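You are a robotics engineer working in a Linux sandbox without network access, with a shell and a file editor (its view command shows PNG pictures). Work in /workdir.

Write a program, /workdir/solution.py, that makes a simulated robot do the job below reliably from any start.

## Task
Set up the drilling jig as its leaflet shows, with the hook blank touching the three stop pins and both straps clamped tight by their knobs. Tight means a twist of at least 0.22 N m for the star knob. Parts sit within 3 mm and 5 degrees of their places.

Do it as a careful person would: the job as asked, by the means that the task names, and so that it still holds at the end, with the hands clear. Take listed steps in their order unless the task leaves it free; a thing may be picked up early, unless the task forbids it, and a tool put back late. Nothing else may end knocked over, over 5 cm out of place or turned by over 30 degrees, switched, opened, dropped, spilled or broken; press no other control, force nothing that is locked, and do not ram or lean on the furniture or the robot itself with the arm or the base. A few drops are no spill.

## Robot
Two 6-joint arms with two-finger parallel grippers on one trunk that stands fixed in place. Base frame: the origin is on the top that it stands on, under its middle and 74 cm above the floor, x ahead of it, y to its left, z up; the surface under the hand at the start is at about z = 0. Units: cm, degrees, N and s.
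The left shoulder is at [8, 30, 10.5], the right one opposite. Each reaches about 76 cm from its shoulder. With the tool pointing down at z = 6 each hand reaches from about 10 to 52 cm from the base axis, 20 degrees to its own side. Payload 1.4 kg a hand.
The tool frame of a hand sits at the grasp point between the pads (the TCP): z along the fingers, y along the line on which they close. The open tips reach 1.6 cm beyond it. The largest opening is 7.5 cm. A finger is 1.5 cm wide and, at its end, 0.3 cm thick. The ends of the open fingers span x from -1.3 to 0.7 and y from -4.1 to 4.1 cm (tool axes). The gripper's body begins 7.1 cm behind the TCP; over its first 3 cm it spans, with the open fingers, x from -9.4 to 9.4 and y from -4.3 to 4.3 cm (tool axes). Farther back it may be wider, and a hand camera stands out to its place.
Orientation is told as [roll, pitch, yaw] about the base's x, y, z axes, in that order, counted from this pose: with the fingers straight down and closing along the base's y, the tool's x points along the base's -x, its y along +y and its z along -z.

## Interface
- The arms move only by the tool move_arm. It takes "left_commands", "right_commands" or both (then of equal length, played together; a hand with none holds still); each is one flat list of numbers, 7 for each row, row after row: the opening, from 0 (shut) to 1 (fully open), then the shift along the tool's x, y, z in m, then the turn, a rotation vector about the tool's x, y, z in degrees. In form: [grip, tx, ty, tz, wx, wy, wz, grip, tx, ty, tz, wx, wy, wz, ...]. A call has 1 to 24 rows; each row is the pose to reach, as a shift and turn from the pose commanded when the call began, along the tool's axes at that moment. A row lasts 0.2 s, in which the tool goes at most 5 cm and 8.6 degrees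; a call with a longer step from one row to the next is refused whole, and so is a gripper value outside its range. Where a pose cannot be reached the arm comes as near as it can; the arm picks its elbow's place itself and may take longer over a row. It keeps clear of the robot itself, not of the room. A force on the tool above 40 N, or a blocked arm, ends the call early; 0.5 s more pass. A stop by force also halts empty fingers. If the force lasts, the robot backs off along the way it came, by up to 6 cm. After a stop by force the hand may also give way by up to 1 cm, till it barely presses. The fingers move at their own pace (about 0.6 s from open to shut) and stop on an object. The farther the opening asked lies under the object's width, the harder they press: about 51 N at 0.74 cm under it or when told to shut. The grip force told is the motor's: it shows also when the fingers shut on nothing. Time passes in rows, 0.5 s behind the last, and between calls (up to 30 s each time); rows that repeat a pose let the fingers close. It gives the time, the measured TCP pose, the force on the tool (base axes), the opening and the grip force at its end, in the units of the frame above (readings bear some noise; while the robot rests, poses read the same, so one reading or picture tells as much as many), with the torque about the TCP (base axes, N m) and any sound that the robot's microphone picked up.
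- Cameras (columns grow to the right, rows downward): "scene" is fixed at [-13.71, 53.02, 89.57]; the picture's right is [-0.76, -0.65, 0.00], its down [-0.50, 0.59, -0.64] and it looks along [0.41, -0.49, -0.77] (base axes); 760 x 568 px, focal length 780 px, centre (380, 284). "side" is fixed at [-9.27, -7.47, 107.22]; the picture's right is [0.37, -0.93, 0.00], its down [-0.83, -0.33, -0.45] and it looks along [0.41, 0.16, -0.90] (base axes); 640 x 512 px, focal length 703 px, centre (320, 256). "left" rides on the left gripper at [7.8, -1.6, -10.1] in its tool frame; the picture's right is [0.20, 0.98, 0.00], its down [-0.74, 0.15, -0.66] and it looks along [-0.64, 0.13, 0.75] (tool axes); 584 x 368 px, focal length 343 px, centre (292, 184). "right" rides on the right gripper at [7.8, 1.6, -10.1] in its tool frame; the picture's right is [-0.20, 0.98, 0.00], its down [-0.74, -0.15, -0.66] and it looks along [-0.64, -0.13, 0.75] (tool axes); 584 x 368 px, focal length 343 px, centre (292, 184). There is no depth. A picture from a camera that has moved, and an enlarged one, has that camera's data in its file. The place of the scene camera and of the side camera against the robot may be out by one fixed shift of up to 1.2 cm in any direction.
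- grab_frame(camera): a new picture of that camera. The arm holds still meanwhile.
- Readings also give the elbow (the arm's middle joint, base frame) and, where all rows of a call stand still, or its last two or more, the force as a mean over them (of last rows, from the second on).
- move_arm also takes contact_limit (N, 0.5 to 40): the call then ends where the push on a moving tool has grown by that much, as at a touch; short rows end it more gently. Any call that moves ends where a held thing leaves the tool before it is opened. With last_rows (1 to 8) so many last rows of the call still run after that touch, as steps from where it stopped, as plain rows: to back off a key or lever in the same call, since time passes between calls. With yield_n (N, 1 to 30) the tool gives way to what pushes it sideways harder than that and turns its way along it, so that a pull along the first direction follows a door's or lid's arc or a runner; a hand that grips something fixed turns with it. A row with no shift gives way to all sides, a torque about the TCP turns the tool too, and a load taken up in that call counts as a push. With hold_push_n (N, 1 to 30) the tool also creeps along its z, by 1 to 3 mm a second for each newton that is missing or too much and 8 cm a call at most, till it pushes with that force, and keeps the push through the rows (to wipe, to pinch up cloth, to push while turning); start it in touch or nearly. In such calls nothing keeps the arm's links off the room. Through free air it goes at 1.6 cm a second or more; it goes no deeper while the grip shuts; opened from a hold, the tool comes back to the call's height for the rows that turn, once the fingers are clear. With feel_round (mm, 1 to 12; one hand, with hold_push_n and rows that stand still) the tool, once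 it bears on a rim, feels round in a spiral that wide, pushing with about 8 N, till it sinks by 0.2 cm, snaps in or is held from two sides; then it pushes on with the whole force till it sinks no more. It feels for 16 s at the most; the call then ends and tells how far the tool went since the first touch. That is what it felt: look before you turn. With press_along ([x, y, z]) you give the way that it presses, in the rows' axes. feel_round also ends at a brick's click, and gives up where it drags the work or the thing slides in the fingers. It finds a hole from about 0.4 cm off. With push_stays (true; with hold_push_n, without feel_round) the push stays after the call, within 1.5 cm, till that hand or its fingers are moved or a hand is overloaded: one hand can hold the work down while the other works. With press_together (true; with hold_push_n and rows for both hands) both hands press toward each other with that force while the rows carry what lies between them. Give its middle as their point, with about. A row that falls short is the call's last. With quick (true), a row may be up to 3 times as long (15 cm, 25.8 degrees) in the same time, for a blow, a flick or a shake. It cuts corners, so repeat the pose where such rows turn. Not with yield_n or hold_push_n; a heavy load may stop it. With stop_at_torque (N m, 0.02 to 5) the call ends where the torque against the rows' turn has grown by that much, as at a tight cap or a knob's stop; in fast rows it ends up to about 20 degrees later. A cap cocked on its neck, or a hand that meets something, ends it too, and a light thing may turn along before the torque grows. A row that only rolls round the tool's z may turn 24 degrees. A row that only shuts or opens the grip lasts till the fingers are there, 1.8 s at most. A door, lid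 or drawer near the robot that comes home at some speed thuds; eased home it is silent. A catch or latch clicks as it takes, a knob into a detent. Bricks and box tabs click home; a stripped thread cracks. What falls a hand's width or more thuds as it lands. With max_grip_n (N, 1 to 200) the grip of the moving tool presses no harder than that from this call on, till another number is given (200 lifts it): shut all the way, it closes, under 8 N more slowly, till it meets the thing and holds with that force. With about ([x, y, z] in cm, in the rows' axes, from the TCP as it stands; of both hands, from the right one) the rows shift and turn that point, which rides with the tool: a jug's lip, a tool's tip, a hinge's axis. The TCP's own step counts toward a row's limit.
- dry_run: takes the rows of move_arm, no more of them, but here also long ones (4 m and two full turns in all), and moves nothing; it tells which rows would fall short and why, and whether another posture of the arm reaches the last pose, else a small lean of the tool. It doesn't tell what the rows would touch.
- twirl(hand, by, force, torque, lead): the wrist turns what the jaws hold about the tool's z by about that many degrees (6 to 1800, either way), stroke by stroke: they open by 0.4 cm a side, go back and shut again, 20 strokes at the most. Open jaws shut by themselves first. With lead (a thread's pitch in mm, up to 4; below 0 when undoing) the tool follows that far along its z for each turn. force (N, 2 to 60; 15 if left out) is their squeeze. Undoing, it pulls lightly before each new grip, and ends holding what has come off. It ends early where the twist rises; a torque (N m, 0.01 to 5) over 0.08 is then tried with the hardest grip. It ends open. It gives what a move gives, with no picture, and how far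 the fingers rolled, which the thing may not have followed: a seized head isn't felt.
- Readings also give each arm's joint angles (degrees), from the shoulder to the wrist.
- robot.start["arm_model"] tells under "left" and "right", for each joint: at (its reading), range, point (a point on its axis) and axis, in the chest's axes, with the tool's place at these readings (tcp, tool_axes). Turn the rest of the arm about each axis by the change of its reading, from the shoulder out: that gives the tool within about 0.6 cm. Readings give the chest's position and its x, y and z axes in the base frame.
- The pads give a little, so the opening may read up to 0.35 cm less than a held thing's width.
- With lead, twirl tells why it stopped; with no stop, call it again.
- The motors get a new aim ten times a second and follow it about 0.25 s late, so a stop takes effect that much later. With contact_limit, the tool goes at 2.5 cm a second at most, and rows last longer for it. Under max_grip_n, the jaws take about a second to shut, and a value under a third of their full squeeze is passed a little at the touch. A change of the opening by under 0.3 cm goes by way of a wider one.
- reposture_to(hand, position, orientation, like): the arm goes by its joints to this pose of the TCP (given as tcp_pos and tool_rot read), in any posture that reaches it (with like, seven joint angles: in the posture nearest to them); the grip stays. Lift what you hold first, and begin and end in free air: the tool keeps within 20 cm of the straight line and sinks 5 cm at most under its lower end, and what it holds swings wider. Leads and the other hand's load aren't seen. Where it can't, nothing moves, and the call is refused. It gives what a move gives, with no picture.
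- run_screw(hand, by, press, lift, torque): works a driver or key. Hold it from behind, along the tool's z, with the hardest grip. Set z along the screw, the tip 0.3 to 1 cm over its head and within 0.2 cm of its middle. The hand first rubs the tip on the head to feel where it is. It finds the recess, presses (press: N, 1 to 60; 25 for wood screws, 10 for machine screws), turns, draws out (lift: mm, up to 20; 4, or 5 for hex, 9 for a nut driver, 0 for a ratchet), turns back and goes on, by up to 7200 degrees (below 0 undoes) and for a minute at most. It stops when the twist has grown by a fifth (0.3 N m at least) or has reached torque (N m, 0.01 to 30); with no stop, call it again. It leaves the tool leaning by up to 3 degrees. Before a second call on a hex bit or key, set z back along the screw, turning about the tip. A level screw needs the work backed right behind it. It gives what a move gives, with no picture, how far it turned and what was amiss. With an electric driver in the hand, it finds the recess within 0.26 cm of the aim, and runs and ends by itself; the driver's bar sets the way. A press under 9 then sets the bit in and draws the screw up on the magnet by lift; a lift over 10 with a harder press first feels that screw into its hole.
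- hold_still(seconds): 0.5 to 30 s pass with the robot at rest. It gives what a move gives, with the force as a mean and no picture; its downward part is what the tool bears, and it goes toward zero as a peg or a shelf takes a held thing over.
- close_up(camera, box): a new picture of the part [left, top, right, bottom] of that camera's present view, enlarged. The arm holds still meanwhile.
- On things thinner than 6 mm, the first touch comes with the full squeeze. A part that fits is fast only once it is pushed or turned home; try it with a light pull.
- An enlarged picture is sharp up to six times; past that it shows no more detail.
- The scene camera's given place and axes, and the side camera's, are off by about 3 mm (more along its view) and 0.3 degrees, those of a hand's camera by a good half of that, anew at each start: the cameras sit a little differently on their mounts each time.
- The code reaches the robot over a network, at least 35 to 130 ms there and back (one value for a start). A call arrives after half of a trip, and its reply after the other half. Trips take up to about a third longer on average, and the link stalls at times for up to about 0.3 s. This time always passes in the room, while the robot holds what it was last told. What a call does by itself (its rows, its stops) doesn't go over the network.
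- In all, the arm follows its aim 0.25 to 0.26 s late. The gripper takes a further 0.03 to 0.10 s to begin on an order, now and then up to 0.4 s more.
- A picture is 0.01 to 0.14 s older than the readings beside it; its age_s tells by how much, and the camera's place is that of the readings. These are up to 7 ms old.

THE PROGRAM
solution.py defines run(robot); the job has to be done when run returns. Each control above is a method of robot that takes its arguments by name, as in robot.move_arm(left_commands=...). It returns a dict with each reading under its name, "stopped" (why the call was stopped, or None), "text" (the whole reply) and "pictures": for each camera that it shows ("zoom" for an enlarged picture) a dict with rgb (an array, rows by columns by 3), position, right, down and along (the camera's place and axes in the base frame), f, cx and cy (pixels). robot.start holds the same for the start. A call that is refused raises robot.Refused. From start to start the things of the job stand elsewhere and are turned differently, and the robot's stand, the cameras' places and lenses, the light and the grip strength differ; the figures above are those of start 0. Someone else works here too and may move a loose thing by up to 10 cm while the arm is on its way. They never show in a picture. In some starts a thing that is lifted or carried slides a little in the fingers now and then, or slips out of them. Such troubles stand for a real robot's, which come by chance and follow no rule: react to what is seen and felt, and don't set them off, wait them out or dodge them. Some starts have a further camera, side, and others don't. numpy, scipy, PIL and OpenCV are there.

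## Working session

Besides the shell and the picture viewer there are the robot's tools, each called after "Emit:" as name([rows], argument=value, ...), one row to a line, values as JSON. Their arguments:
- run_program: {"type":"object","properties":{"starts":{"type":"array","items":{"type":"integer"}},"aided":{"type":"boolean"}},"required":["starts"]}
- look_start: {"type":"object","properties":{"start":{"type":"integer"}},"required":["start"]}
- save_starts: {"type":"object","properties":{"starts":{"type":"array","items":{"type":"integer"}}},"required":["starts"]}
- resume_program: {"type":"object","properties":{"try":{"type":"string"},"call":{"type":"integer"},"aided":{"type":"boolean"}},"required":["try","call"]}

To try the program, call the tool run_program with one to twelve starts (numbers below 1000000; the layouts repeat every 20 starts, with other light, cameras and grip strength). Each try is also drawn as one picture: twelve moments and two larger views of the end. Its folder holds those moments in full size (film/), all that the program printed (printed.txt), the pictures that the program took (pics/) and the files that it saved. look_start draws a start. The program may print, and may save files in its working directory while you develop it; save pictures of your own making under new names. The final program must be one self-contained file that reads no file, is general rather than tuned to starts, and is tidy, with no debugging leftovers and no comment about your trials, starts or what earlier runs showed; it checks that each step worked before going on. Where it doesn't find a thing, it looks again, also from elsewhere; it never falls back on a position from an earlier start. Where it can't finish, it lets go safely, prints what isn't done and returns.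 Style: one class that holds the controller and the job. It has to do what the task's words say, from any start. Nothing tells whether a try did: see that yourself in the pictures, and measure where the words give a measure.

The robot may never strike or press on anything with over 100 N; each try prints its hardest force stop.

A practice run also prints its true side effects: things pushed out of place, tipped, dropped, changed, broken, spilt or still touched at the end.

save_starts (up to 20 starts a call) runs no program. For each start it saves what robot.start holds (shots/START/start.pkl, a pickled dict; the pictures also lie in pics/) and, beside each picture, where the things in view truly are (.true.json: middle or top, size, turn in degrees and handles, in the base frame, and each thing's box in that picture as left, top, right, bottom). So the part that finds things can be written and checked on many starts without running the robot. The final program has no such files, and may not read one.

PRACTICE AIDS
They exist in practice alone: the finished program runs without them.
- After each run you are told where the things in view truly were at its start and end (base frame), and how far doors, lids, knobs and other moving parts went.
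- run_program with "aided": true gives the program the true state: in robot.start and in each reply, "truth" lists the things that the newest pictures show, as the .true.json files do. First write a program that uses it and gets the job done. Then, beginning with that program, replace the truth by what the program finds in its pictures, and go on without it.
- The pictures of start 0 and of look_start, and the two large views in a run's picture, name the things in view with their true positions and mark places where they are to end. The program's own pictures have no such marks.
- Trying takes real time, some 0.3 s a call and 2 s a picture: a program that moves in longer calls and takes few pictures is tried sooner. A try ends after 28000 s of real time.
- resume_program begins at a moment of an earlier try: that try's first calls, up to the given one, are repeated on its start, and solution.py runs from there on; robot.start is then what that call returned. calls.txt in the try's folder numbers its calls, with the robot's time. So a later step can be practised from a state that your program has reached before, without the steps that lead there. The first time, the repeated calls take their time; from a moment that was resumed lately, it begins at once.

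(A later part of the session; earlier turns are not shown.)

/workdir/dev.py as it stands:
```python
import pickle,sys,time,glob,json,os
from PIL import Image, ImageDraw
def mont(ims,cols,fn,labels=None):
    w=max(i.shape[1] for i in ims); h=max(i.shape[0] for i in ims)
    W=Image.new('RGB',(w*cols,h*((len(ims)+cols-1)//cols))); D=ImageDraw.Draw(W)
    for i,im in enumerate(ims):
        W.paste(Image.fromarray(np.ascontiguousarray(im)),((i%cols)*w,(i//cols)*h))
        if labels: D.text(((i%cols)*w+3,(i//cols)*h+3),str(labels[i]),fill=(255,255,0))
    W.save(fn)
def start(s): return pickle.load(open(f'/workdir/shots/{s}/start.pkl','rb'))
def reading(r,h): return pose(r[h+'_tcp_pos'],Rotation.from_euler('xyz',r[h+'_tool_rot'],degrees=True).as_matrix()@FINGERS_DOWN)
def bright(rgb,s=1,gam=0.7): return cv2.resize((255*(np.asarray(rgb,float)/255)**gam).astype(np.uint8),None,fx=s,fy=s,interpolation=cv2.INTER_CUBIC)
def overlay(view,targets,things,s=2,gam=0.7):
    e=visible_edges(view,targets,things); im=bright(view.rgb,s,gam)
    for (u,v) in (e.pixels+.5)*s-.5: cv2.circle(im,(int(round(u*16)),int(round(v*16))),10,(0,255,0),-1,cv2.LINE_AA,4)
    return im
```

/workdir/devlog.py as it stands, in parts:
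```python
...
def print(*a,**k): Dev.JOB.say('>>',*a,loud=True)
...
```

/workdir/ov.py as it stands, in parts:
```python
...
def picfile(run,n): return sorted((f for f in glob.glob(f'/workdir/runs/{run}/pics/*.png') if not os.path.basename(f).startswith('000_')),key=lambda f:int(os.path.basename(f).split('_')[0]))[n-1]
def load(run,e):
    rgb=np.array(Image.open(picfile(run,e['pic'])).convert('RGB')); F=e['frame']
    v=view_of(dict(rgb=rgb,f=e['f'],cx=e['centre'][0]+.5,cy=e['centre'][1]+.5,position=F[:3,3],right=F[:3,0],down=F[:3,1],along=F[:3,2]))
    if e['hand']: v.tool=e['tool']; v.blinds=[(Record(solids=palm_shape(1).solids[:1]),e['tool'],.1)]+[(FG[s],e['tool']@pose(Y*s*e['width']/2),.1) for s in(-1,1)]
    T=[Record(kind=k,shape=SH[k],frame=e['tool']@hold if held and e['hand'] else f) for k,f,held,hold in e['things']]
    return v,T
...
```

```bash
cd /workdir; for s in 8 9 10 11 12 13 14 15 16 17 18 19; do echo "--- $s"; cut -c1-330 runs/011_start$s/brief.txt | grep -v "jig is set up" | head -14; done
```

```text
--- 8
429|114|857s    held knob 0.88 d [0.05 0.00 0.06 -0.01 4.38 -0.04] w 3.65 true[35.50 10.79] y110 t0 z9.0 [35.52 10.65 8.89]
pin:l0/2 pin:l0/2 pin:l0/2 bla:l0/0 gap[-0.00 0.03 -0.02] push gap[-0.04 -0.05 -0.01] tem:l0/1 gap[-0.03 -0.02 -0.03] sma:r0/7 lar:l0/25 blo:r7/1 blo:r0l0/1 str:r0/1 str:r19/5 gap[-0.02 -0.01 0.04] kno:r0/2 screw:True kno:r0l0/4 screw:True screw:True gap[-0.02 -0.03 0.06]
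--- 9
73|30|115s    ! {} ['stopped in row 7 (left hand): the held thing left the tool; the commanded pose is now the measured one'] 0.0 7.54
73|30|115s >> Trouble: the blank has slipped out of the fingers.
267|85|469s    ! {} ['stopped in row 12 (right hand): the held thing left the tool; the commanded pose is now the measured one'] 7.52 0.02
267|85|469s >> Trouble: the knob has slipped out of the fingers.
288|91|512s    held knob 0.83 d [0.05 -0.00 0.03 -0.01 3.62 -0.17] w 3.67 true[33.93 0.97] y160 t1 z8.9 [33.93 0.91 8.95]
pin:l0/2 pin:l0/4 pin:l0/1 bla:l0l0/0 gap[-0.01 0.00 -0.01] tem:l0/1 gap[-0.01 -0.00 -0.01] sma:l0/3 lar:r0/2 blo:r7/1 blo:r0l0/3 str:r7/7 str:l25/1 gap[0.01 -0.01 -0.02] kno:r0l0/1 screw:True kno:r0l0/1 screw:True screw:True gap[0.01 -0.01 -0.01]
--- 10
70|29|135s >> Trouble: the blank is not where it was.
91|35|177s    held blank 0.83 d [0.25 -0.00 0.65 0.04 0.53 0.06] w 5.39 true[29.01 -16.42] y-90 t1 z6.7 [29.07 -16.58 6.65]
173|57|342s    held block 0.71 d [-0.03 -0.01 0.25 0.11 -0.64 0.13] w 5.06 true[40.01 -23.52] y90 t1 z4.2 [40.06 -23.60 4.16]
pin:r0/2 pin:r0/2 pin:l0/1 bla:r13l19/0 gap[-0.03 -0.01 0.02] tem:l19/2 gap[-0.00 -0.01 -0.03] sma:r0/1 lar:r0/2 blo:r0/2 blo:r19/4 str:r0/1 str:r0/1 gap[-0.03 -0.03 0.00] kno:r0/1 screw:True kno:r0/1 screw:True screw:True gap[-0.04 -0.04 0.01]
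--- 11
125|56|205s >> Trouble: the small bush is not where it was.
141|66|238s    ! {} ["right hand out of reach, approached as far as the arm can: row 15 (row 15: the arm would meet the robot's body; short by 0.5 cm and 3.0 degrees)"] 7.49 3.37
143|67|240s    ! {} ["right hand out of reach, approached as far as the arm can: row 9 (row 9: the arm would meet the robot's body; short by 0.5 cm and 1.0 degrees)"] 7.49 3.37
146|68|244s    ! {} ["right hand out of reach, approached as far as the arm can: row 8 (row 8: the arm would meet the robot's body; short by 0.5 cm and 1.0 degrees)"] 7.49 3.37
309|111|556s    held knob 0.88 d [0.04 -0.01 0.00 -0.21 2.68 -0.08] w 3.64 true[34.87 -3.93] y70 t2 z8.9 [34.97 -3.93 8.90]
pin:l0/1 pin:l0/1 pin:l0/1 bla:l0/0 gap[0.00 -0.02 -0.02] tem:l0/1 gap[0.04 0.00 -0.03] push gap[-0.02 -0.02 -0.02] sma:r0r-10/1 lar:l0/7 blo:r7/5 blo:r0l0/1 str:r0/1 str:r19/5 gap[0.03 0.01 0.01] push gap[0.03 0.01 0.01] kno:r0/5 screw:True kno:r0l0/1 screw:True screw:True gap[0.02 0.00 -0.01]
--- 12
63|45|94s >> Cannot go on: the large bush is nowhere to be seen.
64|45|97s >> Not done: stop pins in their holes; blank against the pins; template over the front pins; bushes in the template; heel blocks on their pegs; straps over the studs; knobs tight.

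--- 13
66|31|105s >> Trouble: the blank is not where it was.
127|50|210s    held small bush 0.60 d [0.38 -0.01 -0.71 -0.42 -3.39 0.04] w 1.66 true[44.72 -37.80] y-172 t2 z1.9 [45.07 -38.32 1.46]
137|53|230s    held small bush 0.49 d [-0.00 0.00 -0.00 0.00 0.02 0.00] w 1.66 true[29.42 6.90] y-36 t4 z5.3 [29.40 6.99 5.34]
144|54|248s    held small bush 0.45 d [0.00 0.00 -0.00 -0.00 0.01 0.00] w 1.65 true[29.62 6.80] y-36 t4 z5.3 [29.64 6.86 5.34]
151|55|264s    held small bush 0.47 d [-0.00 0.00 -0.00 0.00 0.02 0.00] w 1.65 true[29.32 6.80] y-36 t3 z5.3 [29.34 6.92 5.34]
165|57|300s    held small bush 0.44 d [-0.00 -0.00 -0.00 0.00 0.02 -0.00] w 1.65 true[29.72 6.70] y-35 t4 z5.3 [29.75 6.82 5.34]
172|58|318s    held small bush 0.50 d [-0.00 0.00 -0.00 0.00 0.01 0.00] w 1.65 true[29.92 6.80] y-35 t3 z5.3 [29.94 6.93 5.34]
174|58|324s >> Trouble: the small bush does not go in.
221|66|435s >> Trouble: the small bush does not go in.
363|107|698s    held knob 0.87 d [0.08 -0.02 0.01 -0.10 3.99 -0.17] w 3.63 true[35.12 -2.10] y61 t2 z8.7 [35.16 -2.07 8.71]
pin:l0/1 pin:l0/1 pin:l0/2 bla:l0l0/0 gap[0.05 0.05 0.00] push gap[-0.03 -0.05 0.00] tem:l0/1 gap[-0.03 -0.03 -0.01] sma:r7l0/74 lar:r0/4 blo:r0/1 blo:r25/5 str:r0/5 str:r19/5 gap[0.01 -0.01 0.04] kno:r0/3 screw:True kno:r0l0/5 screw:True screw:True gap[0.02 -0.00 0.05]
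--- 14
19|18|26s    ! {} ['head pan, tilt: [1.8, 62.1]'] 7.52 7.5
20|18|31s    ! {} ['head pan, tilt: [1.8, 62.1]'] 2.67 7.5
22|19|33s    ! {} ['head pan, tilt: [1.8, 62.1]'] 2.67 7.5
24|20|34s    ! {} ['head pan, tilt: [1.8, 62.1]'] 2.67 7.5
25|20|35s    ! {'max_grip_n': 200} ['head pan, tilt: [1.8, 62.1]'] 0.87 7.5
26|20|36s    ! {} ['head pan, tilt: [1.8, 62.1]'] 0.87 7.5
28|21|42s    ! {} ['head pan, tilt: [1.8, 62.1]'] 0.87 7.5
30|22|45s    ! {} ['head pan, tilt: [1.8, 62.1]'] 0.87 7.5
31|22|47s    ! {} ['head pan, tilt: [1.8, 62.1]'] 0.87 7.5
32|22|48s    ! {} ['head pan, tilt: [1.8, 62.1]'] 0.87 7.5
33|22|49s    ! {} ['head pan, tilt: [1.8, 62.1]'] 0.87 7.5
34|22|51s    ! {} ['head pan, tilt: [1.8, 62.1]'] 2.38 7.5
36|23|57s    ! {} ['head pan, tilt: [1.8, 62.1]'] 2.57 7.5
38|24|59s    ! {} ['head pan, tilt: [1.8, 62.1]'] 2.57 7.5
--- 15
62|28|100s >> Trouble: the blank is not where it was.
124|47|219s >> Trouble: the small bush is not where it was.
272|92|483s    held knob 0.84 d [0.07 -0.01 0.00 -0.13 3.31 -0.13] w 3.65 true[35.08 -2.65] y71 t2 z8.9 [35.09 -2.61 8.86]
pin:l0/1 pin:l0/1 pin:l0/1 bla:l0l0/0 gap[0.01 -0.01 0.05] push push gap[-0.04 -0.05 0.03] tem:l0/2 gap[-0.06 -0.05 0.02] sma:r7r7/1 lar:r0/1 blo:r7/1 blo:r0l0/1 str:r0/1 str:r19/6 gap[-0.04 -0.04 0.03] kno:r0/5 screw:True kno:r0l0/5 screw:True screw:True gap[-0.05 -0.04 0.03]
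--- 16
276|89|498s    held knob 0.86 d [0.07 -0.01 -0.01 -0.15 3.15 -0.12] w 3.65 true[35.14 -3.24] y71 t1 z9.0 [35.29 -3.20 8.91]
371|100|723s    held knob 0.87 d [0.05 -0.01 -0.00 -0.03 2.35 -0.14] w 3.64 true[13.94 3.86] y-30 t2 z1.3 [13.93 3.83 1.40]
389|105|766s    held knob 0.87 d [0.05 0.00 0.05 0.07 4.25 0.04] w 3.65 true[35.04 10.86] y110 t1 z8.7 [34.98 10.77 8.76]
pin:l0/1 pin:l0/2 pin:l0/2 bla:l0/0 gap[0.01 0.02 -0.02] tem:l0/2 gap[-0.01 0.01 -0.04] sma:r19/6 lar:r7/3 blo:r7/1 blo:r13l0/3 str:r0/1 str:r19/5 gap[0.03 0.05 -0.04] push gap[0.02 0.05 -0.04] push gap[0.02 0.05 -0.05] kno:r0/5 screw:True kno:r0l0/4 screw:True screw:True gap[-0.01 0.01 -0.06]
--- 17
40|21|65s >> Trouble: the pin has slipped out of the fingers.
41|21|66s    ! {} ['stopped in row 1 (left hand): the held thing left the tool; the commanded pose is now the measured one'] 0.02 7.52
70|40|97s    held pin 0.81 d [-0.04 -0.00 1.01 0.03 -0.58 -0.00] w 0.87 true[26.33 37.87] y-94 t1 z2.7 [26.38 37.92 2.69]
79|44|112s    held pin 0.48 d [0.00 -0.00 0.00 0.00 -0.00 0.00] w 0.87 true[27.03 17.97] y-153 t1 z3.7 [27.00 18.01 3.70]
116|49|195s >> Trouble: the pin does not go in.
179|64|315s >> Trouble: the pin does not go in.
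242|79|435s >> Trouble: the pin does not go in.
252|82|448s >> Cannot go on: the pin will not go to its place.
254|82|457s >> Not done: stop pins in their holes; blank against the pins; template over the front pins; bushes in the template; heel blocks on their pegs; straps over the studs; knobs tight.
pin:l0/2
--- 18
68|31|113s >> Trouble: the blank is not where it was.
177|66|301s    held block 0.82 d [0.02 -0.28 0.27 7.80 0.25 -0.20] w 5.13 true[16.36 -22.62] y-24 t5 z0.6 [16.23 -22.45 0.73]
190|70|318s >> Trouble: the block did not come between the fingers.
202|75|334s    held block 0.83 d [0.02 -0.29 0.24 8.28 -0.14 -0.14] w 5.19 true[15.86 -23.02] y-23 t5 z0.5 [15.81 -22.81 0.67]
pin:l7/1 pin:l0/1 pin:l0/1 bla:l7l7/0 gap[0.09 0.06 -0.02] push gap[-0.04 -0.05 0.01] tem:l0/2 gap[-0.04 -0.03 -0.00] sma:r0/5 lar:r0/1 blo:r0/1 blo:r7r7r7/2 str:r0/1 str:r7/1 gap[-0.06 -0.06 0.01] kno:r0/3 screw:True kno:r0/1 screw:True screw:True gap[-0.06 -0.06 0.01]
--- 19
262|83|461s    held knob 0.85 d [0.06 -0.01 -0.01 -0.07 2.90 -0.10] w 3.66 true[34.97 -2.89] y60 t2 z8.8 [35.01 -2.92 8.82]
pin:l0/2 pin:l0/4 pin:l0/1 bla:l0/0 gap[0.00 0.04 -0.01] push gap[-0.02 -0.05 0.00] tem:l0/1 gap[-0.04 -0.05 -0.00] sma:r7/5 lar:r0/6 blo:r7/1 blo:r0l0/2 str:r7/1 str:r25/2 gap[-0.02 -0.03 -0.01] kno:r0/6 screw:True kno:r0l0/2 screw:True screw:True gap[-0.03 -0.03 -0.00]
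```

```bash
cd /workdir; grep -v " look " runs/011_start12/trace.txt | cut -c1-130 | grep -i "large\|board" | head -30; python3 -c "
import pickle
for t in pickle.load(open('runs/011_start12/log.pkl','rb'))[0]['truth']:
    if 'large' in t['name']: print(t)"; echo; grep -v "peck aim" runs/011_start17/trace.txt | sed -n '/== pin/,$p' | sed -n 14,62p | cut -c1-170
```

```text
1|1|0s board scene 0.64 [28.99 3.26] -0.03
2|2|0s board side 0.80 [29.79 3.35] -0.04
13|13|0s      confirm large bush 0.44 (was 0.58) [6.17 25.36 -0.00] tilt 0 true[18.64 -41.45] y10 t90 z-0.4
14|14|0s      confirm large bush 0.31 (was 0.50) [41.95 -21.74 1.20] tilt 0 true[18.64 -41.45] y10 t90 z-0.4
15|15|0s      confirm large bush 0.19 (was 0.42) [41.39 -21.07 1.21] tilt 0 true[18.64 -41.45] y10 t90 z-0.4
15|15|0s    find scene large bush False
18|18|0s      confirm large bush 0.42 (was 0.61) [18.66 -41.55 -0.00] tilt 0 true[18.64 -41.45] y10 t90 z-0.4
19|19|0s      confirm large bush 0.22 (was 0.58) [34.08 -33.21 1.20] tilt 0 true[18.64 -41.45] y10 t90 z-0.4
20|20|0s      confirm large bush 0.22 (was 0.57) [18.46 -30.87 1.20] tilt 0 true[18.64 -41.45] y10 t90 z-0.4
20|20|0s    find side large bush False
24|22|34s      confirm large bush 0.25 (was 0.45) [21.74 44.87 1.20] tilt 0 true[18.64 -41.45] y10 t90 z-0.4
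24|22|34s    find scene large bush False
26|24|34s      confirm large bush 0.28 (was 0.67) [27.09 -25.96 1.20] tilt 0 true[18.64 -41.45] y10 t90 z-0.4
27|25|34s      confirm large bush 0.33 (was 0.64) [33.95 -26.09 1.20] tilt 0 true[18.64 -41.45] y10 t90 z-0.4
28|26|34s      confirm large bush 0.20 (was 0.57) [53.91 -34.61 1.20] tilt 0 true[18.64 -41.45] y10 t90 z-0.4
28|26|34s    find side large bush False
31|28|42s      confirm large bush 0.45 (was 0.53) [18.53 -41.63 -0.01] tilt 0 true[18.64 -41.45] y10 t90 z-0.4
31|28|42s    find right large bush False
34|30|47s      confirm large bush 0.49 (was 0.63) [18.55 -41.58 -0.00] tilt 0 true[18.64 -41.45] y10 t90 z-0.4
35|31|47s      confirm large bush 0.36 (was 0.45) [23.52 -33.64 1.20] tilt 0 true[18.64 -41.45] y10 t90 z-0.4
36|32|47s      confirm large bush 0.23 (was 0.41) [26.45 -25.94 1.20] tilt 0 true[18.64 -41.45] y10 t90 z-0.4
36|32|47s    find right large bush False
38|33|50s    find right large bush False
40|34|54s    find right large bush False
42|35|57s    find right large bush False
44|36|61s    find right large bush False
46|37|64s    find right large bush False
49|38|70s    find left large bush False
51|39|73s    find left large bush False
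53|40|76s    find left large bush False
{'name': 'large drill bush', 'centre': [18.6, -40.8, 1.1], 'size': [2.3, 2.3, 1.9], 'yaw': 10.0, 'tilt': 90, 'foot_top_z': [-0.4, 2.6]}

31|18|50s   plan pin left lean 0 final cost 0.0 [26.29 43.38 1.20] 0.1s
33|19|55s    look l sure 0.80/425 c2 d [0.04 -0.09 0.01 -0.20 -0.13 -0.12] pin 0.73/30 [-0.01 -0.01 -0.00 0.06 0.05 -0.00] 0.1s
35|20|57s    look l sure 0.78/401 c1 d [-0.02 -0.03 0.02 -0.16 0.04 -0.04] pin 0.96/39 [-0.01 0.00 0.00 0.02 0.01 -0.00] 0.1s
39|21|60s    look l sure 0.82/396 c1 d [-0.05 0.03 -0.02 -0.13 0.06 0.16] 0.1s
39|21|60s    held pin 0.90 d [0.06 -0.01 0.06 0.05 0.06 0.00] w 0.87 true[26.13 43.27] y-90 t1 z3.5 [26.16 43.28 3.51]
40|21|65s >> Trouble: the pin has slipped out of the fingers.
41|21|66s    ! {} ['stopped in row 1 (left hand): the held thing left the tool; the commanded pose is now the measured one'] 0.02 7.52
44|22|69s    look l sure 0.70/955 c2 d [0.00 0.09 0.06 -0.11 -0.18 0.18] 0.6s
45|23|69s      confirm pin 0.45 (was 0.72) [42.59 31.67 1.70] tilt 90 true[26.23 37.87] y-90 t0 z1.2
46|24|69s      confirm pin 0.47 (was 0.70) [42.59 34.81 1.70] tilt 90 true[26.23 37.87] y-90 t0 z1.2
47|25|69s      confirm pin 0.44 (was 0.54) [42.58 33.23 1.70] tilt 90 true[26.23 37.87] y-90 t0 z1.2
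47|25|69s    find left pin False
49|26|73s    look l sure 0.65/878 c3 d [-0.03 -0.02 0.00 -0.02 0.01 -0.16] 0.5s
50|27|73s      confirm pin 0.57 (was 0.53) [42.64 35.97 1.70] tilt 90 true[26.23 37.87] y-90 t0 z1.2
51|28|73s      confirm pin 0.17 (was 0.41) [35.46 20.78 2.79] tilt 0 true[28.53 17.57] y74 t90 z2.7
52|29|73s      confirm pin 0.22 (was 0.41) [26.99 18.39 2.77] tilt 1 true[28.53 17.57] y74 t90 z2.7
52|29|73s    find left pin False
55|30|81s    register scene 0.76
56|31|81s      confirm pin 0.42 (was 0.80) [30.72 31.68 1.70] tilt 90 true[26.23 37.87] y-90 t0 z1.2
57|32|81s      confirm pin 0.42 (was 0.76) [17.49 26.50 0.49] tilt 90 true[28.53 17.57] y74 t90 z2.7
58|33|81s      confirm pin 0.55 (was 0.67) [15.37 28.14 0.00] tilt 0 true[26.23 37.87] y-90 t0 z1.2
58|33|81s    find scene pin False
59|34|81s    register side 0.83
60|35|81s      confirm pin 0.76 (was 0.93) [30.72 16.98 3.28] tilt 90 true[28.53 17.57] y74 t90 z2.7
61|36|81s      confirm pin 0.45 (was 0.92) [66.39 39.81 1.70] tilt 90 true[26.23 37.87] y-90 t0 z1.2
62|37|81s      confirm pin 0.34 (was 0.87) [54.02 34.37 1.70] tilt 90 true[26.23 37.87] y-90 t0 z1.2
62|37|81s    find side pin [30.72 16.98 3.28]
62|37|81s   plan pin left lean 0 final cost 0.0 [26.28 37.88 1.20] 0.2s
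64|38|92s    look l sure 0.81/412 c1 d [-0.01 0.01 0.00 -0.10 0.04 0.20] pin 0.78/30 [0.01 -0.04 0.00 0.09 0.04 -0.00] 0.1s
66|39|94s    look l sure 0.79/397 c1 d [-0.02 -0.01 0.02 -0.04 0.05 0.04] pin 0.97/39 [-0.01 0.01 0.00 0.04 0.02 -0.00] 0.1s
70|40|97s    look l sure 0.82/382 c1 d [0.04 -0.04 -0.02 0.01 0.03 -0.13] 0.1s
70|40|97s    held pin 0.81 d [-0.04 -0.00 1.01 0.03 -0.58 -0.00] w 0.87 true[26.33 37.87] y-94 t1 z2.7 [26.38 37.92 2.69]
71|40|102s    raised 1.5
72|41|102s    look l sure 0.72/1026 c3 d [0.02 0.08 0.01 -0.04 -0.18 0.22] 0.1s
72|41|102s    held pin 0.58 d [0.00 0.00 0.00 -0.01 0.00 0.00] w 0.87 true[26.73 17.87] y-153 t1 z5.8 [26.67 17.93 5.71]
74|42|105s    look l sure 0.70/938 c4 d [-0.06 -0.03 0.02 -0.12 0.07 -0.10] 0.4s
74|42|105s    held pin 0.66 d [-0.00 -0.00 0.00 0.00 -0.01 0.00] w 0.87 true[26.53 17.77] y-154 t1 z3.7 [26.49 17.76 3.62]
76|43|108s    look l sure 0.71/906 c2 d [-0.04 -0.01 0.02 -0.08 -0.01 -0.03] 0.1s
76|43|108s    held pin 0.58 d [0.00 0.00 0.00 0.00 0.00 0.00] w 0.87 true[26.33 17.87] y-153 t1 z3.6 [26.22 17.94 3.60]
79|44|112s    look l sure 0.71/955 c4 d [0.04 0.07 0.01 0.06 -0.15 0.10] 0.4s
79|44|112s    held pin 0.48 d [0.00 -0.00 0.00 0.00 -0.00 0.00] w 0.87 true[27.03 17.97] y-153 t1 z3.7 [27.00 18.01 3.70]
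86|45|127s    look l sure 0.71/953 c1 d [0.01 0.03 -0.02 -0.05 -0.02 0.03] 0.1s
86|45|127s    held pin 0.65 d [0.00 -0.00 0.00 0.01 -0.00 0.00] w 0.87 true[26.93 17.77] y-153 t1 z3.8 [26.90 17.78 3.70]
93|46|142s    look l sure 0.70/945 c1 d [0.00 0.02 0.03 -0.00 -0.11 0.05] 0.1s
93|46|142s    held pin 0.64 d [0.00 -0.00 0.00 0.01 0.00 0.00] w 0.87 true[26.73 17.77] y-153 t0 z3.7 [26.69 17.78 3.69]
100|47|158s    look l sure 0.71/951 c0 d [-0.01 -0.02 -0.00 -0.02 -0.01 -0.06] 0.1s
100|47|158s    held pin 0.65 d [-0.00 -0.00 0.00 0.00 -0.00 0.00] w 0.87 true[26.73 17.97] y-154 t1 z3.7 [26.69 17.97 3.69]
107|48|173s    look l sure 0.70/955 c1 d [-0.01 0.02 0.03 0.03 -0.06 0.16] 0.6s
107|48|173s    held pin 0.66 d [0.00 -0.00 0.00 0.01 -0.00 0.00] w 0.87 true[26.93 17.67] y-153 t1 z3.7 [26.90 17.68 3.69]
```

View /workdir/runs/011_start17/film.png

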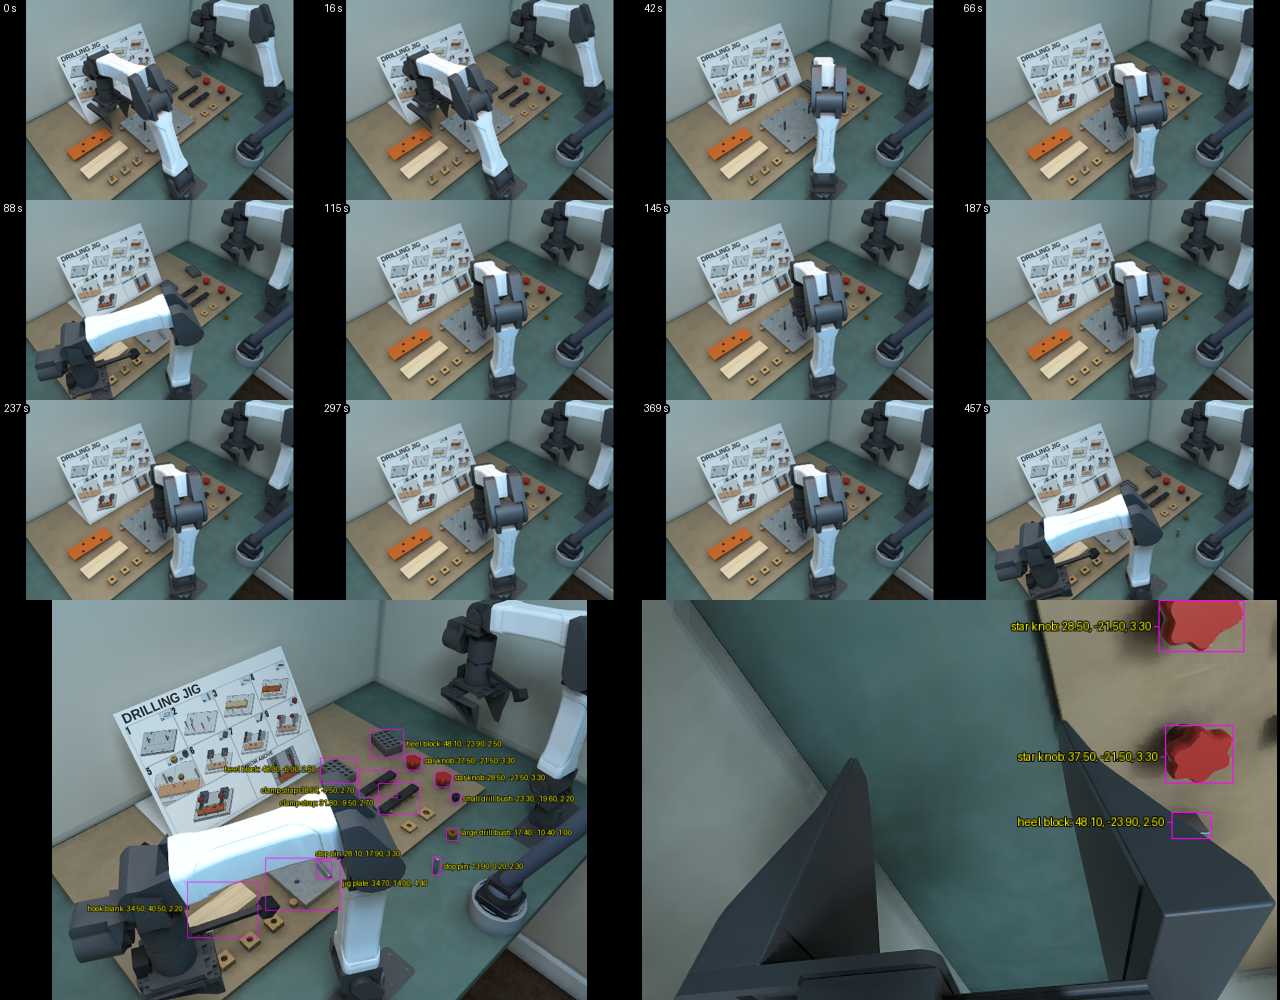

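```bash
cd /workdir; python3 - <<'E'
import sys; sys.argv=['x']
exec(open('/workdir/ov.py').read().split("if __name__")[0])
ims=[cv2.resize(bright(np.array(Image.open(picfile(r,n)).convert('RGB')),1),(584,400)) for r,n in(('011_start17',22),('011_start17',26),('011_start17',35),('011_start12',27+0),('011_start12',28),('011_start12',30))]
mont(ims,3,'/workdir/tmp/a.png',['17:22','17:26','17:35','12:27','12:28','12:30'])
E
ls runs/011_start14/pics | head -8; python3 -c "
import pickle; s=pickle.load(open('shots/14/start.pkl','rb')); print(s['text'][-400:]); print({k:(v['position'],v['rgb'].shape) for k,v in s['pictures'].items()})"; grep -l "head pan" runs/01[01]*/brief.txt
```

```text
000_left.json
000_left.png
000_right.json
000_right.png
000_scene.json
000_scene.png
000_side.json
000_side.png
 [39.54, -29.58, 12.21]
right_tool_rot: [0.3, 2.0, 0.0]
right_wrist_force: [0.3, -0.3, 0.2]
right_wrist_torque: [0.02, 0.01, -0.01]
right_grip_width: 7.5
right_finger_force: 0.1
right_joint angles: [0.5, 26.2, 0.0, 73.3, 82.5, 89.6, 0.5]
right_elbow: [19.62, -29.96, 34.01]
chest position: [-0.0, 0.0, 10.51]
chest axes: [[1.0, 0.0, 0.0], [0.0, 1.0, 0.0], [0.0, 0.0, 1.0]]
head pan, tilt: [1.8, 62.1]
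{'scene': (array([-9.03,  0.23, 61.55]), (568, 760, 3)), 'right': (array([ 32.1 , -27.95,  22.56]), (368, 584, 3)), 'left': (array([32.12, 28.07, 21.89]), (368, 584, 3)), 'side': (array([ 44.5 ,  36.4 , 141.26]), (512, 640, 3))}
runs/011_start14/brief.txt
```

View /workdir/tmp/a.png

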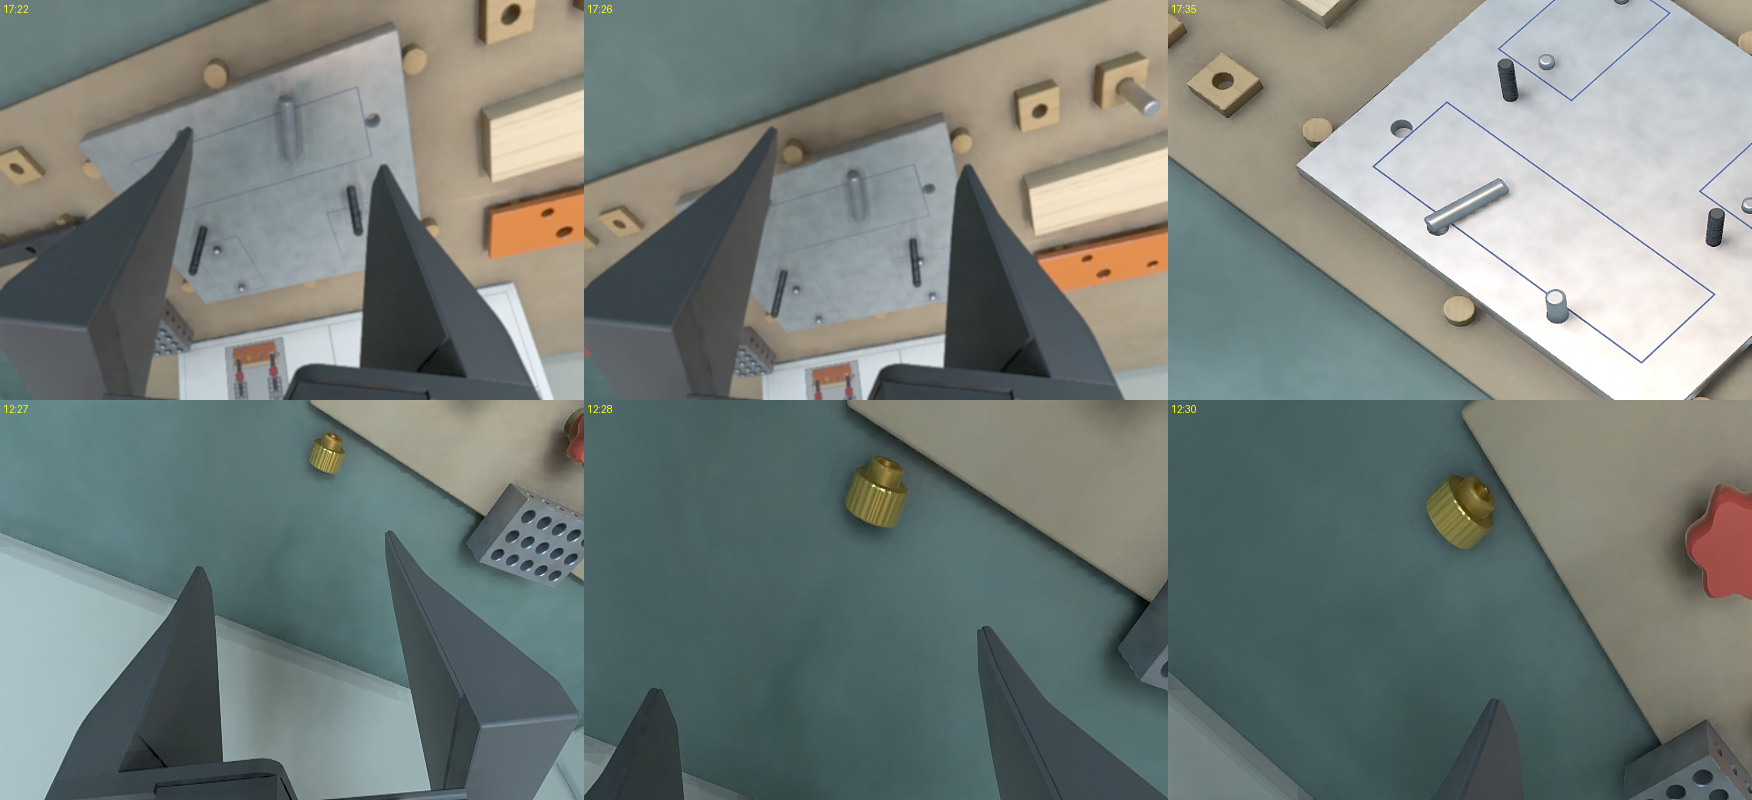

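```bash
cd /workdir && wc -l src/*.py && cat src/a_geom.py
```

```text
  290 src/a_geom.py
  245 src/b_see.py
  128 src/c_arm.py
  373 src/d_job.py
  109 src/e_plan.py
  237 src/e_scene.py
  179 src/f_handle.py
  260 src/g_steps.py
 1821 total
"""Sets up the drilling jig as its leaflet shows (lengths in cm, angles in degrees)."""
from types import SimpleNamespace as Record

import cv2
import numpy as np
from scipy.spatial import ConvexHull
from scipy.spatial.transform import Rotation

X, Y, Z = np.eye(3)
BALL = np.vstack([np.eye(3), -np.eye(3), np.array(np.meshgrid(*[(-0.58, 0.58)] * 3)).reshape(3, -1).T])


# ---------------------------------------------------------------- poses

def turn(vector):
    return Rotation.from_rotvec(vector, degrees=True).as_matrix()


def turn_vector(matrix):
    return Rotation.from_matrix(matrix[:3, :3]).as_rotvec(degrees=True)


def pose(position=(0, 0, 0), matrix=np.eye(3)):
    out = np.eye(4)
    out[:3, :3], out[:3, 3] = matrix, position
    return out


def flat_pose(x, y, z, yaw=0.0):
    return pose((x, y, z), turn(Z * yaw))


def inverse(frame):
    return pose(-frame[:3, :3].T @ frame[:3, 3], frame[:3, :3].T)


def carry(frame, points):
    return np.asarray(points, float) @ frame[:3, :3].T + frame[:3, 3]


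def nudged(frame, step):
    """The frame shifted by step[:3] and turned about its own origin by step[3:]."""
    return pose(frame[:3, 3] + step[:3], turn(step[3:]) @ frame[:3, :3])


def step_between(start, end):
    return np.r_[end[:3, 3] - start[:3, 3], turn_vector(end[:3, :3] @ start[:3, :3].T)]


def step_carrier(lever):
    """The matrix that tells a body's small step at one point from its step at another, lever before it."""
    return np.block([[np.eye(3), np.radians(np.cross(np.eye(3), lever)).T], [np.zeros((3, 3)), np.eye(3)]])


def lifted(frame, height):
    return pose(frame[:3, 3] + Z * height, frame[:3, :3])


def unit(vector):
    return vector / np.linalg.norm(vector, axis=-1, keepdims=True)


def yaw_of(frame):
    return np.degrees(np.arctan2(frame[1, 0], frame[0, 0]))


def tilt_of(frame):
    return np.degrees(np.arccos(np.clip(frame[2, 2], -1, 1)))


def wrapped(angle, period=360.0):
    return (angle + period / 2) % period - period / 2


# ---------------------------------------------------------------- shapes
# A shape is a set of convex solids, which hide things and are in the way, and of edges to look for.

def new_shape(spacing):
    return Record(spacing=spacing, solids=[], corners=[], rounds=[], points=np.zeros((0, 3)),
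                  steps=np.zeros((0, 3)), painted=np.zeros(0, bool), weights=np.zeros(0), clarity=1.0)


def add_edge(shape, corners, weight=1.0, painted=False, spacing=None):
    corners = np.asarray(corners, float)
    for a, b in zip(corners[:-1], corners[1:]):
        count = max(1, round(np.linalg.norm(b - a) / (spacing or shape.spacing)))
        share = (np.arange(count)[:, None] + 0.5) / count
        shape.points = np.vstack([shape.points, a + share * (b - a)])
        shape.steps = np.vstack([shape.steps, np.tile((b - a) / count, (count, 1))])
        shape.painted = np.r_[shape.painted, np.full(count, painted)]
        shape.weights = np.r_[shape.weights, np.full(count, weight)]


def rectangle(x, y, length, width, z):
    signs = np.array([(-1, -1), (1, -1), (1, 1), (-1, 1), (-1, -1)])
    return np.c_[(x, y) + signs * (length / 2, width / 2), np.full(5, z)]


def circle(x, y, radius, z, count=16):
    angle = np.linspace(0, 2 * np.pi, count + 1)
    return np.c_[x + radius * np.cos(angle), y + radius * np.sin(angle), np.full(count + 1, z)]


def add_ring(shape, x, y, radius, z, weight=1.0, count=16):
    add_edge(shape, circle(x, y, radius / np.cos(np.pi / count), z, count), weight, spacing=9)


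def add_solid(shape, corners):
    hull = ConvexHull(corners)
    shape.solids.append(np.unique(hull.equations.round(6), axis=0))
    shape.corners.append(np.asarray(corners, float)[hull.vertices])


def add_box(shape, x, y, length, width, bottom, top, weight=1.0, foot=0.4, spacing=None):
    low, high = rectangle(x, y, length, width, bottom), rectangle(x, y, length, width, top)
    add_solid(shape, np.vstack([low[:4], high[:4]]))
    if weight:
        add_edge(shape, high, weight, spacing=spacing)
        add_edge(shape, low, weight * foot, spacing=spacing)
        for a, b in zip(low[:4], high[:4]):
            add_edge(shape, [a, b], weight * 0.6)


def add_cylinder(shape, x, y, radius, bottom, top, weight=1.0, foot=0.4, bevel=0.0):
    add_solid(shape, np.vstack([circle(x, y, radius - bevel / 2, z, 12)[:-1]
                                for z in (bottom + bevel / 2, top - bevel / 2)]))
    add_ring(shape, x, y, radius - bevel / 2, top - bevel / 3, weight)
    if foot:
        add_ring(shape, x, y, radius - bevel / 2, bottom + bevel / 3, weight * foot)
    shape.rounds.append((x, y, radius, bottom + bevel, top - bevel, weight))


def edges_of(shape, eye):
    """Edge samples of a shape, with the outlines of its round parts as seen from eye (its own frame)."""
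    points, steps, weights = [shape.points], [shape.steps], [shape.weights]
    for x, y, radius, bottom, top, weight in shape.rounds:
        away = np.hypot(eye[0] - x, eye[1] - y)
        if away < radius * 1.2:
            continue
        count = max(1, round((top - bottom) / 0.2))
        heights = bottom + (np.arange(count) + 0.5) / count * (top - bottom)
        for side in (-1, 1):
            angle = np.arctan2(eye[1] - y, eye[0] - x) + side * np.arccos(radius / away)
            points.append(np.c_[np.full(count, x + radius * np.cos(angle)),
                                np.full(count, y + radius * np.sin(angle)), heights])
            steps.append(np.tile(Z * (top - bottom) / count, (count, 1)))
            weights.append(np.full(count, weight))
    points = np.vstack(points)
    painted = np.r_[shape.painted, np.zeros(len(points) - len(shape.painted), bool)]
    return points, np.vstack(steps), painted, np.concatenate(weights)


def hidden_by(shape, frame, eye, points, margin=-0.02):
    """Which of the points the shape, standing at frame, hides from eye."""
    back = inverse(frame)
    eye, rays = carry(back, eye), (points - eye) @ frame[:3, :3]
    hidden = np.zeros(len(points), bool)
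    for planes in shape.solids:
        gap = margin - (planes[:, :3] @ eye + planes[:, 3])
        rate = rays @ planes[:, :3].T
        rate[np.abs(rate) < 1e-9] = 1e-9
        cut = gap / rate
        enters = np.where(rate < 0, cut, 0).max(axis=1)
        leaves = np.where(rate > 0, cut, 1).min(axis=1)
        hidden |= np.maximum(enters, 0) < np.minimum(leaves, 1)
    return hidden


def clearance(shape, frame, points):
    """About how far each point lies outside the shape (below zero: inside)."""
    local = carry(inverse(frame), points)
    return np.min([(local @ planes[:, :3].T + planes[:, 3]).max(axis=1) for planes in shape.solids], axis=0)


# The board and the plate are told from the point on the table under the plate's middle.
BOARD_TOP, HOLE_BOTTOM, PLATE_TOP, BLANK_TOP, BLOCK_TOP, KNOB_SEAT, STUD_TOP = 1.2, 1.6, 2.78, 4.7, 5.33, 6.33, 7.5
PIN_HOLES = [(-8.25, -4.0), (-8.25, 4.0), (-4.99, 9.55)]
STUDS = [(0.15, -6.82), (0.15, 6.82)]
BLOCK_X, BLANK_X, TEMPLATE_X = 5.77, -4.99, -6.56
TEMPLATE_PIN_HOLES = [(-1.69, -4.0), (-1.69, 4.0)]
BUSH_HOLES = {"small bush": (1.2, 2.25, 0.51), "large bush": (1.2, -2.25, 0.71)}
PIN_RESTS = [(-8.76, 18.5), (-8.76, 24.0), (-8.76, 29.5)]
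STRAP_RESTS = [(-2.95, -23.5), (3.85, -23.5)]
KNOB_RESTS = [(-6.25, -35.5), (2.75, -35.5)]
TEMPLATE_REST = (9.75, 26.5)


def board_shape():
    shape = new_shape(0.3)
    add_box(shape, 12.25, 0, 52, 86, 0, BOARD_TOP, 0.5, spacing=0.7)
    for x, y in [(-7.76, 12.87), (-7.76, -12.87), (7.76, 12.87), (7.76, -12.87), (-11.13, 0), (11.13, 0)]:
        add_cylinder(shape, x, y, 0.76, BOARD_TOP, 2.2, 0.6, 0)
    for x, y in PIN_RESTS:
        add_box(shape, x, y, 2.66, 2.66, BOARD_TOP, 2.5, 0.6)
    for y, size, radius in [(-19, 2.66, 0.55), (-25, 3.06, 0.75)]:
        add_box(shape, -9.75, y, size, size, BOARD_TOP, 1.92, 0.6)
        add_ring(shape, -9.75, y, radius, 1.92, 0.6)
    for x, y in STRAP_RESTS:
        for side in (-4, 4):
            add_box(shape, x, y + side, 3.4, 0.8, BOARD_TOP, 2.2, 0)
    for x, y in KNOB_RESTS:
        add_cylinder(shape, x, y, 0.9, BOARD_TOP, 2.0, 0.3, 0)
    add_solid(shape, [(x, y, z) for x, z in [(18.8, 1.2), (34, 27.7), (38, 1.2)] for y in (-21, 21)])
    return shape


def plate_shape():
    shape = new_shape(0.3)
    add_box(shape, 0, 0, 20.5, 24, BOARD_TOP, PLATE_TOP - 0.07, 0.8, 0.3)
    add_edge(shape, rectangle(BLANK_X, 0, 5.42, 17.94, PLATE_TOP), 1.5, painted=True)
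    for x, y in PIN_HOLES:
        add_ring(shape, x, y, 0.537, PLATE_TOP - 0.07)
    for x, y in STUDS:
        add_edge(shape, rectangle(BLOCK_X, y, 7.56, 5.02, PLATE_TOP), 1.5, painted=True)
        add_cylinder(shape, x, y, 0.375, PLATE_TOP, STUD_TOP, 1.5, 0.5, 0.06)
        for side in (-2.86, 2.86):
            add_cylinder(shape, BLOCK_X + side, y, 0.42, PLATE_TOP, 3.45, 0.15, 0, 0.15)
    return shape


def part_shapes():
    """The parts, each told from the middle of its underside."""
    shapes = {kind: new_shape(0.25) for kind in
              ("pin", "blank", "template", "small bush", "large bush", "block", "strap", "knob")}
    add_cylinder(shapes["pin"], 0, 0, 0.5, 0, 4.5, foot=1, bevel=0.12)
    add_box(shapes["blank"], 0, 0, 5.5, 18, 0, 1.87)
    add_box(shapes["template"], 0, 0, 5.8, 17, 0.02, 0.56, foot=0.7)
    for x, y, radius in [(*hole, 0.525) for hole in TEMPLATE_PIN_HOLES] + list(BUSH_HOLES.values()):
        add_ring(shapes["template"], x, y, radius, 0.56, 1.5, 20)
    for kind, head, shank, bore in [("small bush", 0.88, 0.49, 0.27), ("large bush", 1.13, 0.69, 0.43)]:
        add_cylinder(shapes[kind], 0, 0, shank, 0, 0.6, 0.5, 1)
        add_cylinder(shapes[kind], 0, 0, head, 0.6, 1.9, foot=0.8, bevel=0.06)
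        add_ring(shapes[kind], 0, 0, bore, 1.9)
    add_box(shapes["block"], 0, 0, 7.62, 5.08, 0, 2.51)
    for x in np.arange(-2, 3) * 1.43:
        for y in (-1.55, 0, 1.55):
            add_ring(shapes["block"], x, y, 0.465, 2.51, 0.8, 10)
    add_box(shapes["strap"], 0, 0, 11.95, 2.13, 0.09, 0.92, foot=0.8)
    add_ring(shapes["strap"], 0, 0, 0.48, 1)
    add_cylinder(shapes["knob"], 0, 0, 1.03, 0, 1.3, 0.7, 1)
    add_solid(shapes["knob"], np.vstack([circle(0, 0, 1.5, z, 12)[:-1] for z in (1.33, 2.38)]))
    angle = np.linspace(0, 2 * np.pi, 61)
    radius = 1.71 + 0.23 * np.cos(6 * angle)
    add_edge(shapes["knob"], np.c_[radius * np.cos(angle), radius * np.sin(angle), np.full(61, 2.40)], 1)
    add_edge(shapes["knob"], np.c_[radius * np.cos(angle), radius * np.sin(angle), np.full(61, 1.30)], 0.7)
    shapes["pin"].clarity, shapes["knob"].clarity = 0.85, 0.68
    return shapes


def top_of(shape):
    return np.vstack(shape.corners)[:, 2].max()


def finger_shape(side):
    """One finger in the tool's frame, with its inner face at y = 0."""
    shape = new_shape(0.25)
    levels = [(1.56, 0.59, -0.71, 0.26), (-1.31, 0.73, -2.72, 0.66), (-5.0, 0.9, -5.32, 2.0), (-6.0, 0.9, -9.4, 2.4),
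              (-9.0, 0.9, -9.4, 2.4)]
    for pair in zip(levels[:-1], levels[1:]):
        add_solid(shape, [(x, side * y, z) for z, near, far, thick in pair for x in (near, far) for y in (0, thick)])
    outer = [(near, side * thick, z) for z, near, far, thick in levels[2::-1]]
    add_edge(shape, outer + [(0.59, 0, 1.56), (-0.71, 0, 1.56), (-4.4, 0, -3.69)])
    return shape


def palm_shape(camera_side):
    """The gripper's body and the camera's housing, in the tool's frame."""
    shape = new_shape(1)
    add_box(shape, -4.25, 0, 10.3, 8.6, -10.1, -6.7, 0)
    add_box(shape, 8.9, 1.6 * camera_side, 3.4, 3.4, -12.8, -8.6, 0)
    return shape


def room_shape():
    """The table, and the room that the arms keep within, told from the board."""
    shape = new_shape(1)
    add_box(shape, 0, 0, 200, 300, -20, 0, 0)
    add_box(shape, 59.5, 0, 40, 300, 0, 100, 0)
    add_box(shape, 0, -80.5, 200, 40, 0, 100, 0)
    return shape


def skin_of(corners, spacing):
    """Points all over the surface of a convex solid."""
    points = []
    for a, b, c in corners[ConvexHull(corners).simplices]:
        count = int(max(np.linalg.norm(b - a), np.linalg.norm(c - a), np.linalg.norm(c - b)) / spacing * 1.5) + 1
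        points += [a + (b - a) * i / count + (c - a) * j / count for i in range(count + 1) for j in range(count + 1 - i)]
    points = np.array(points)
    return np.vstack([corners, points[np.unique(np.round(points / spacing), axis=0, return_index=True)[1]]])
```

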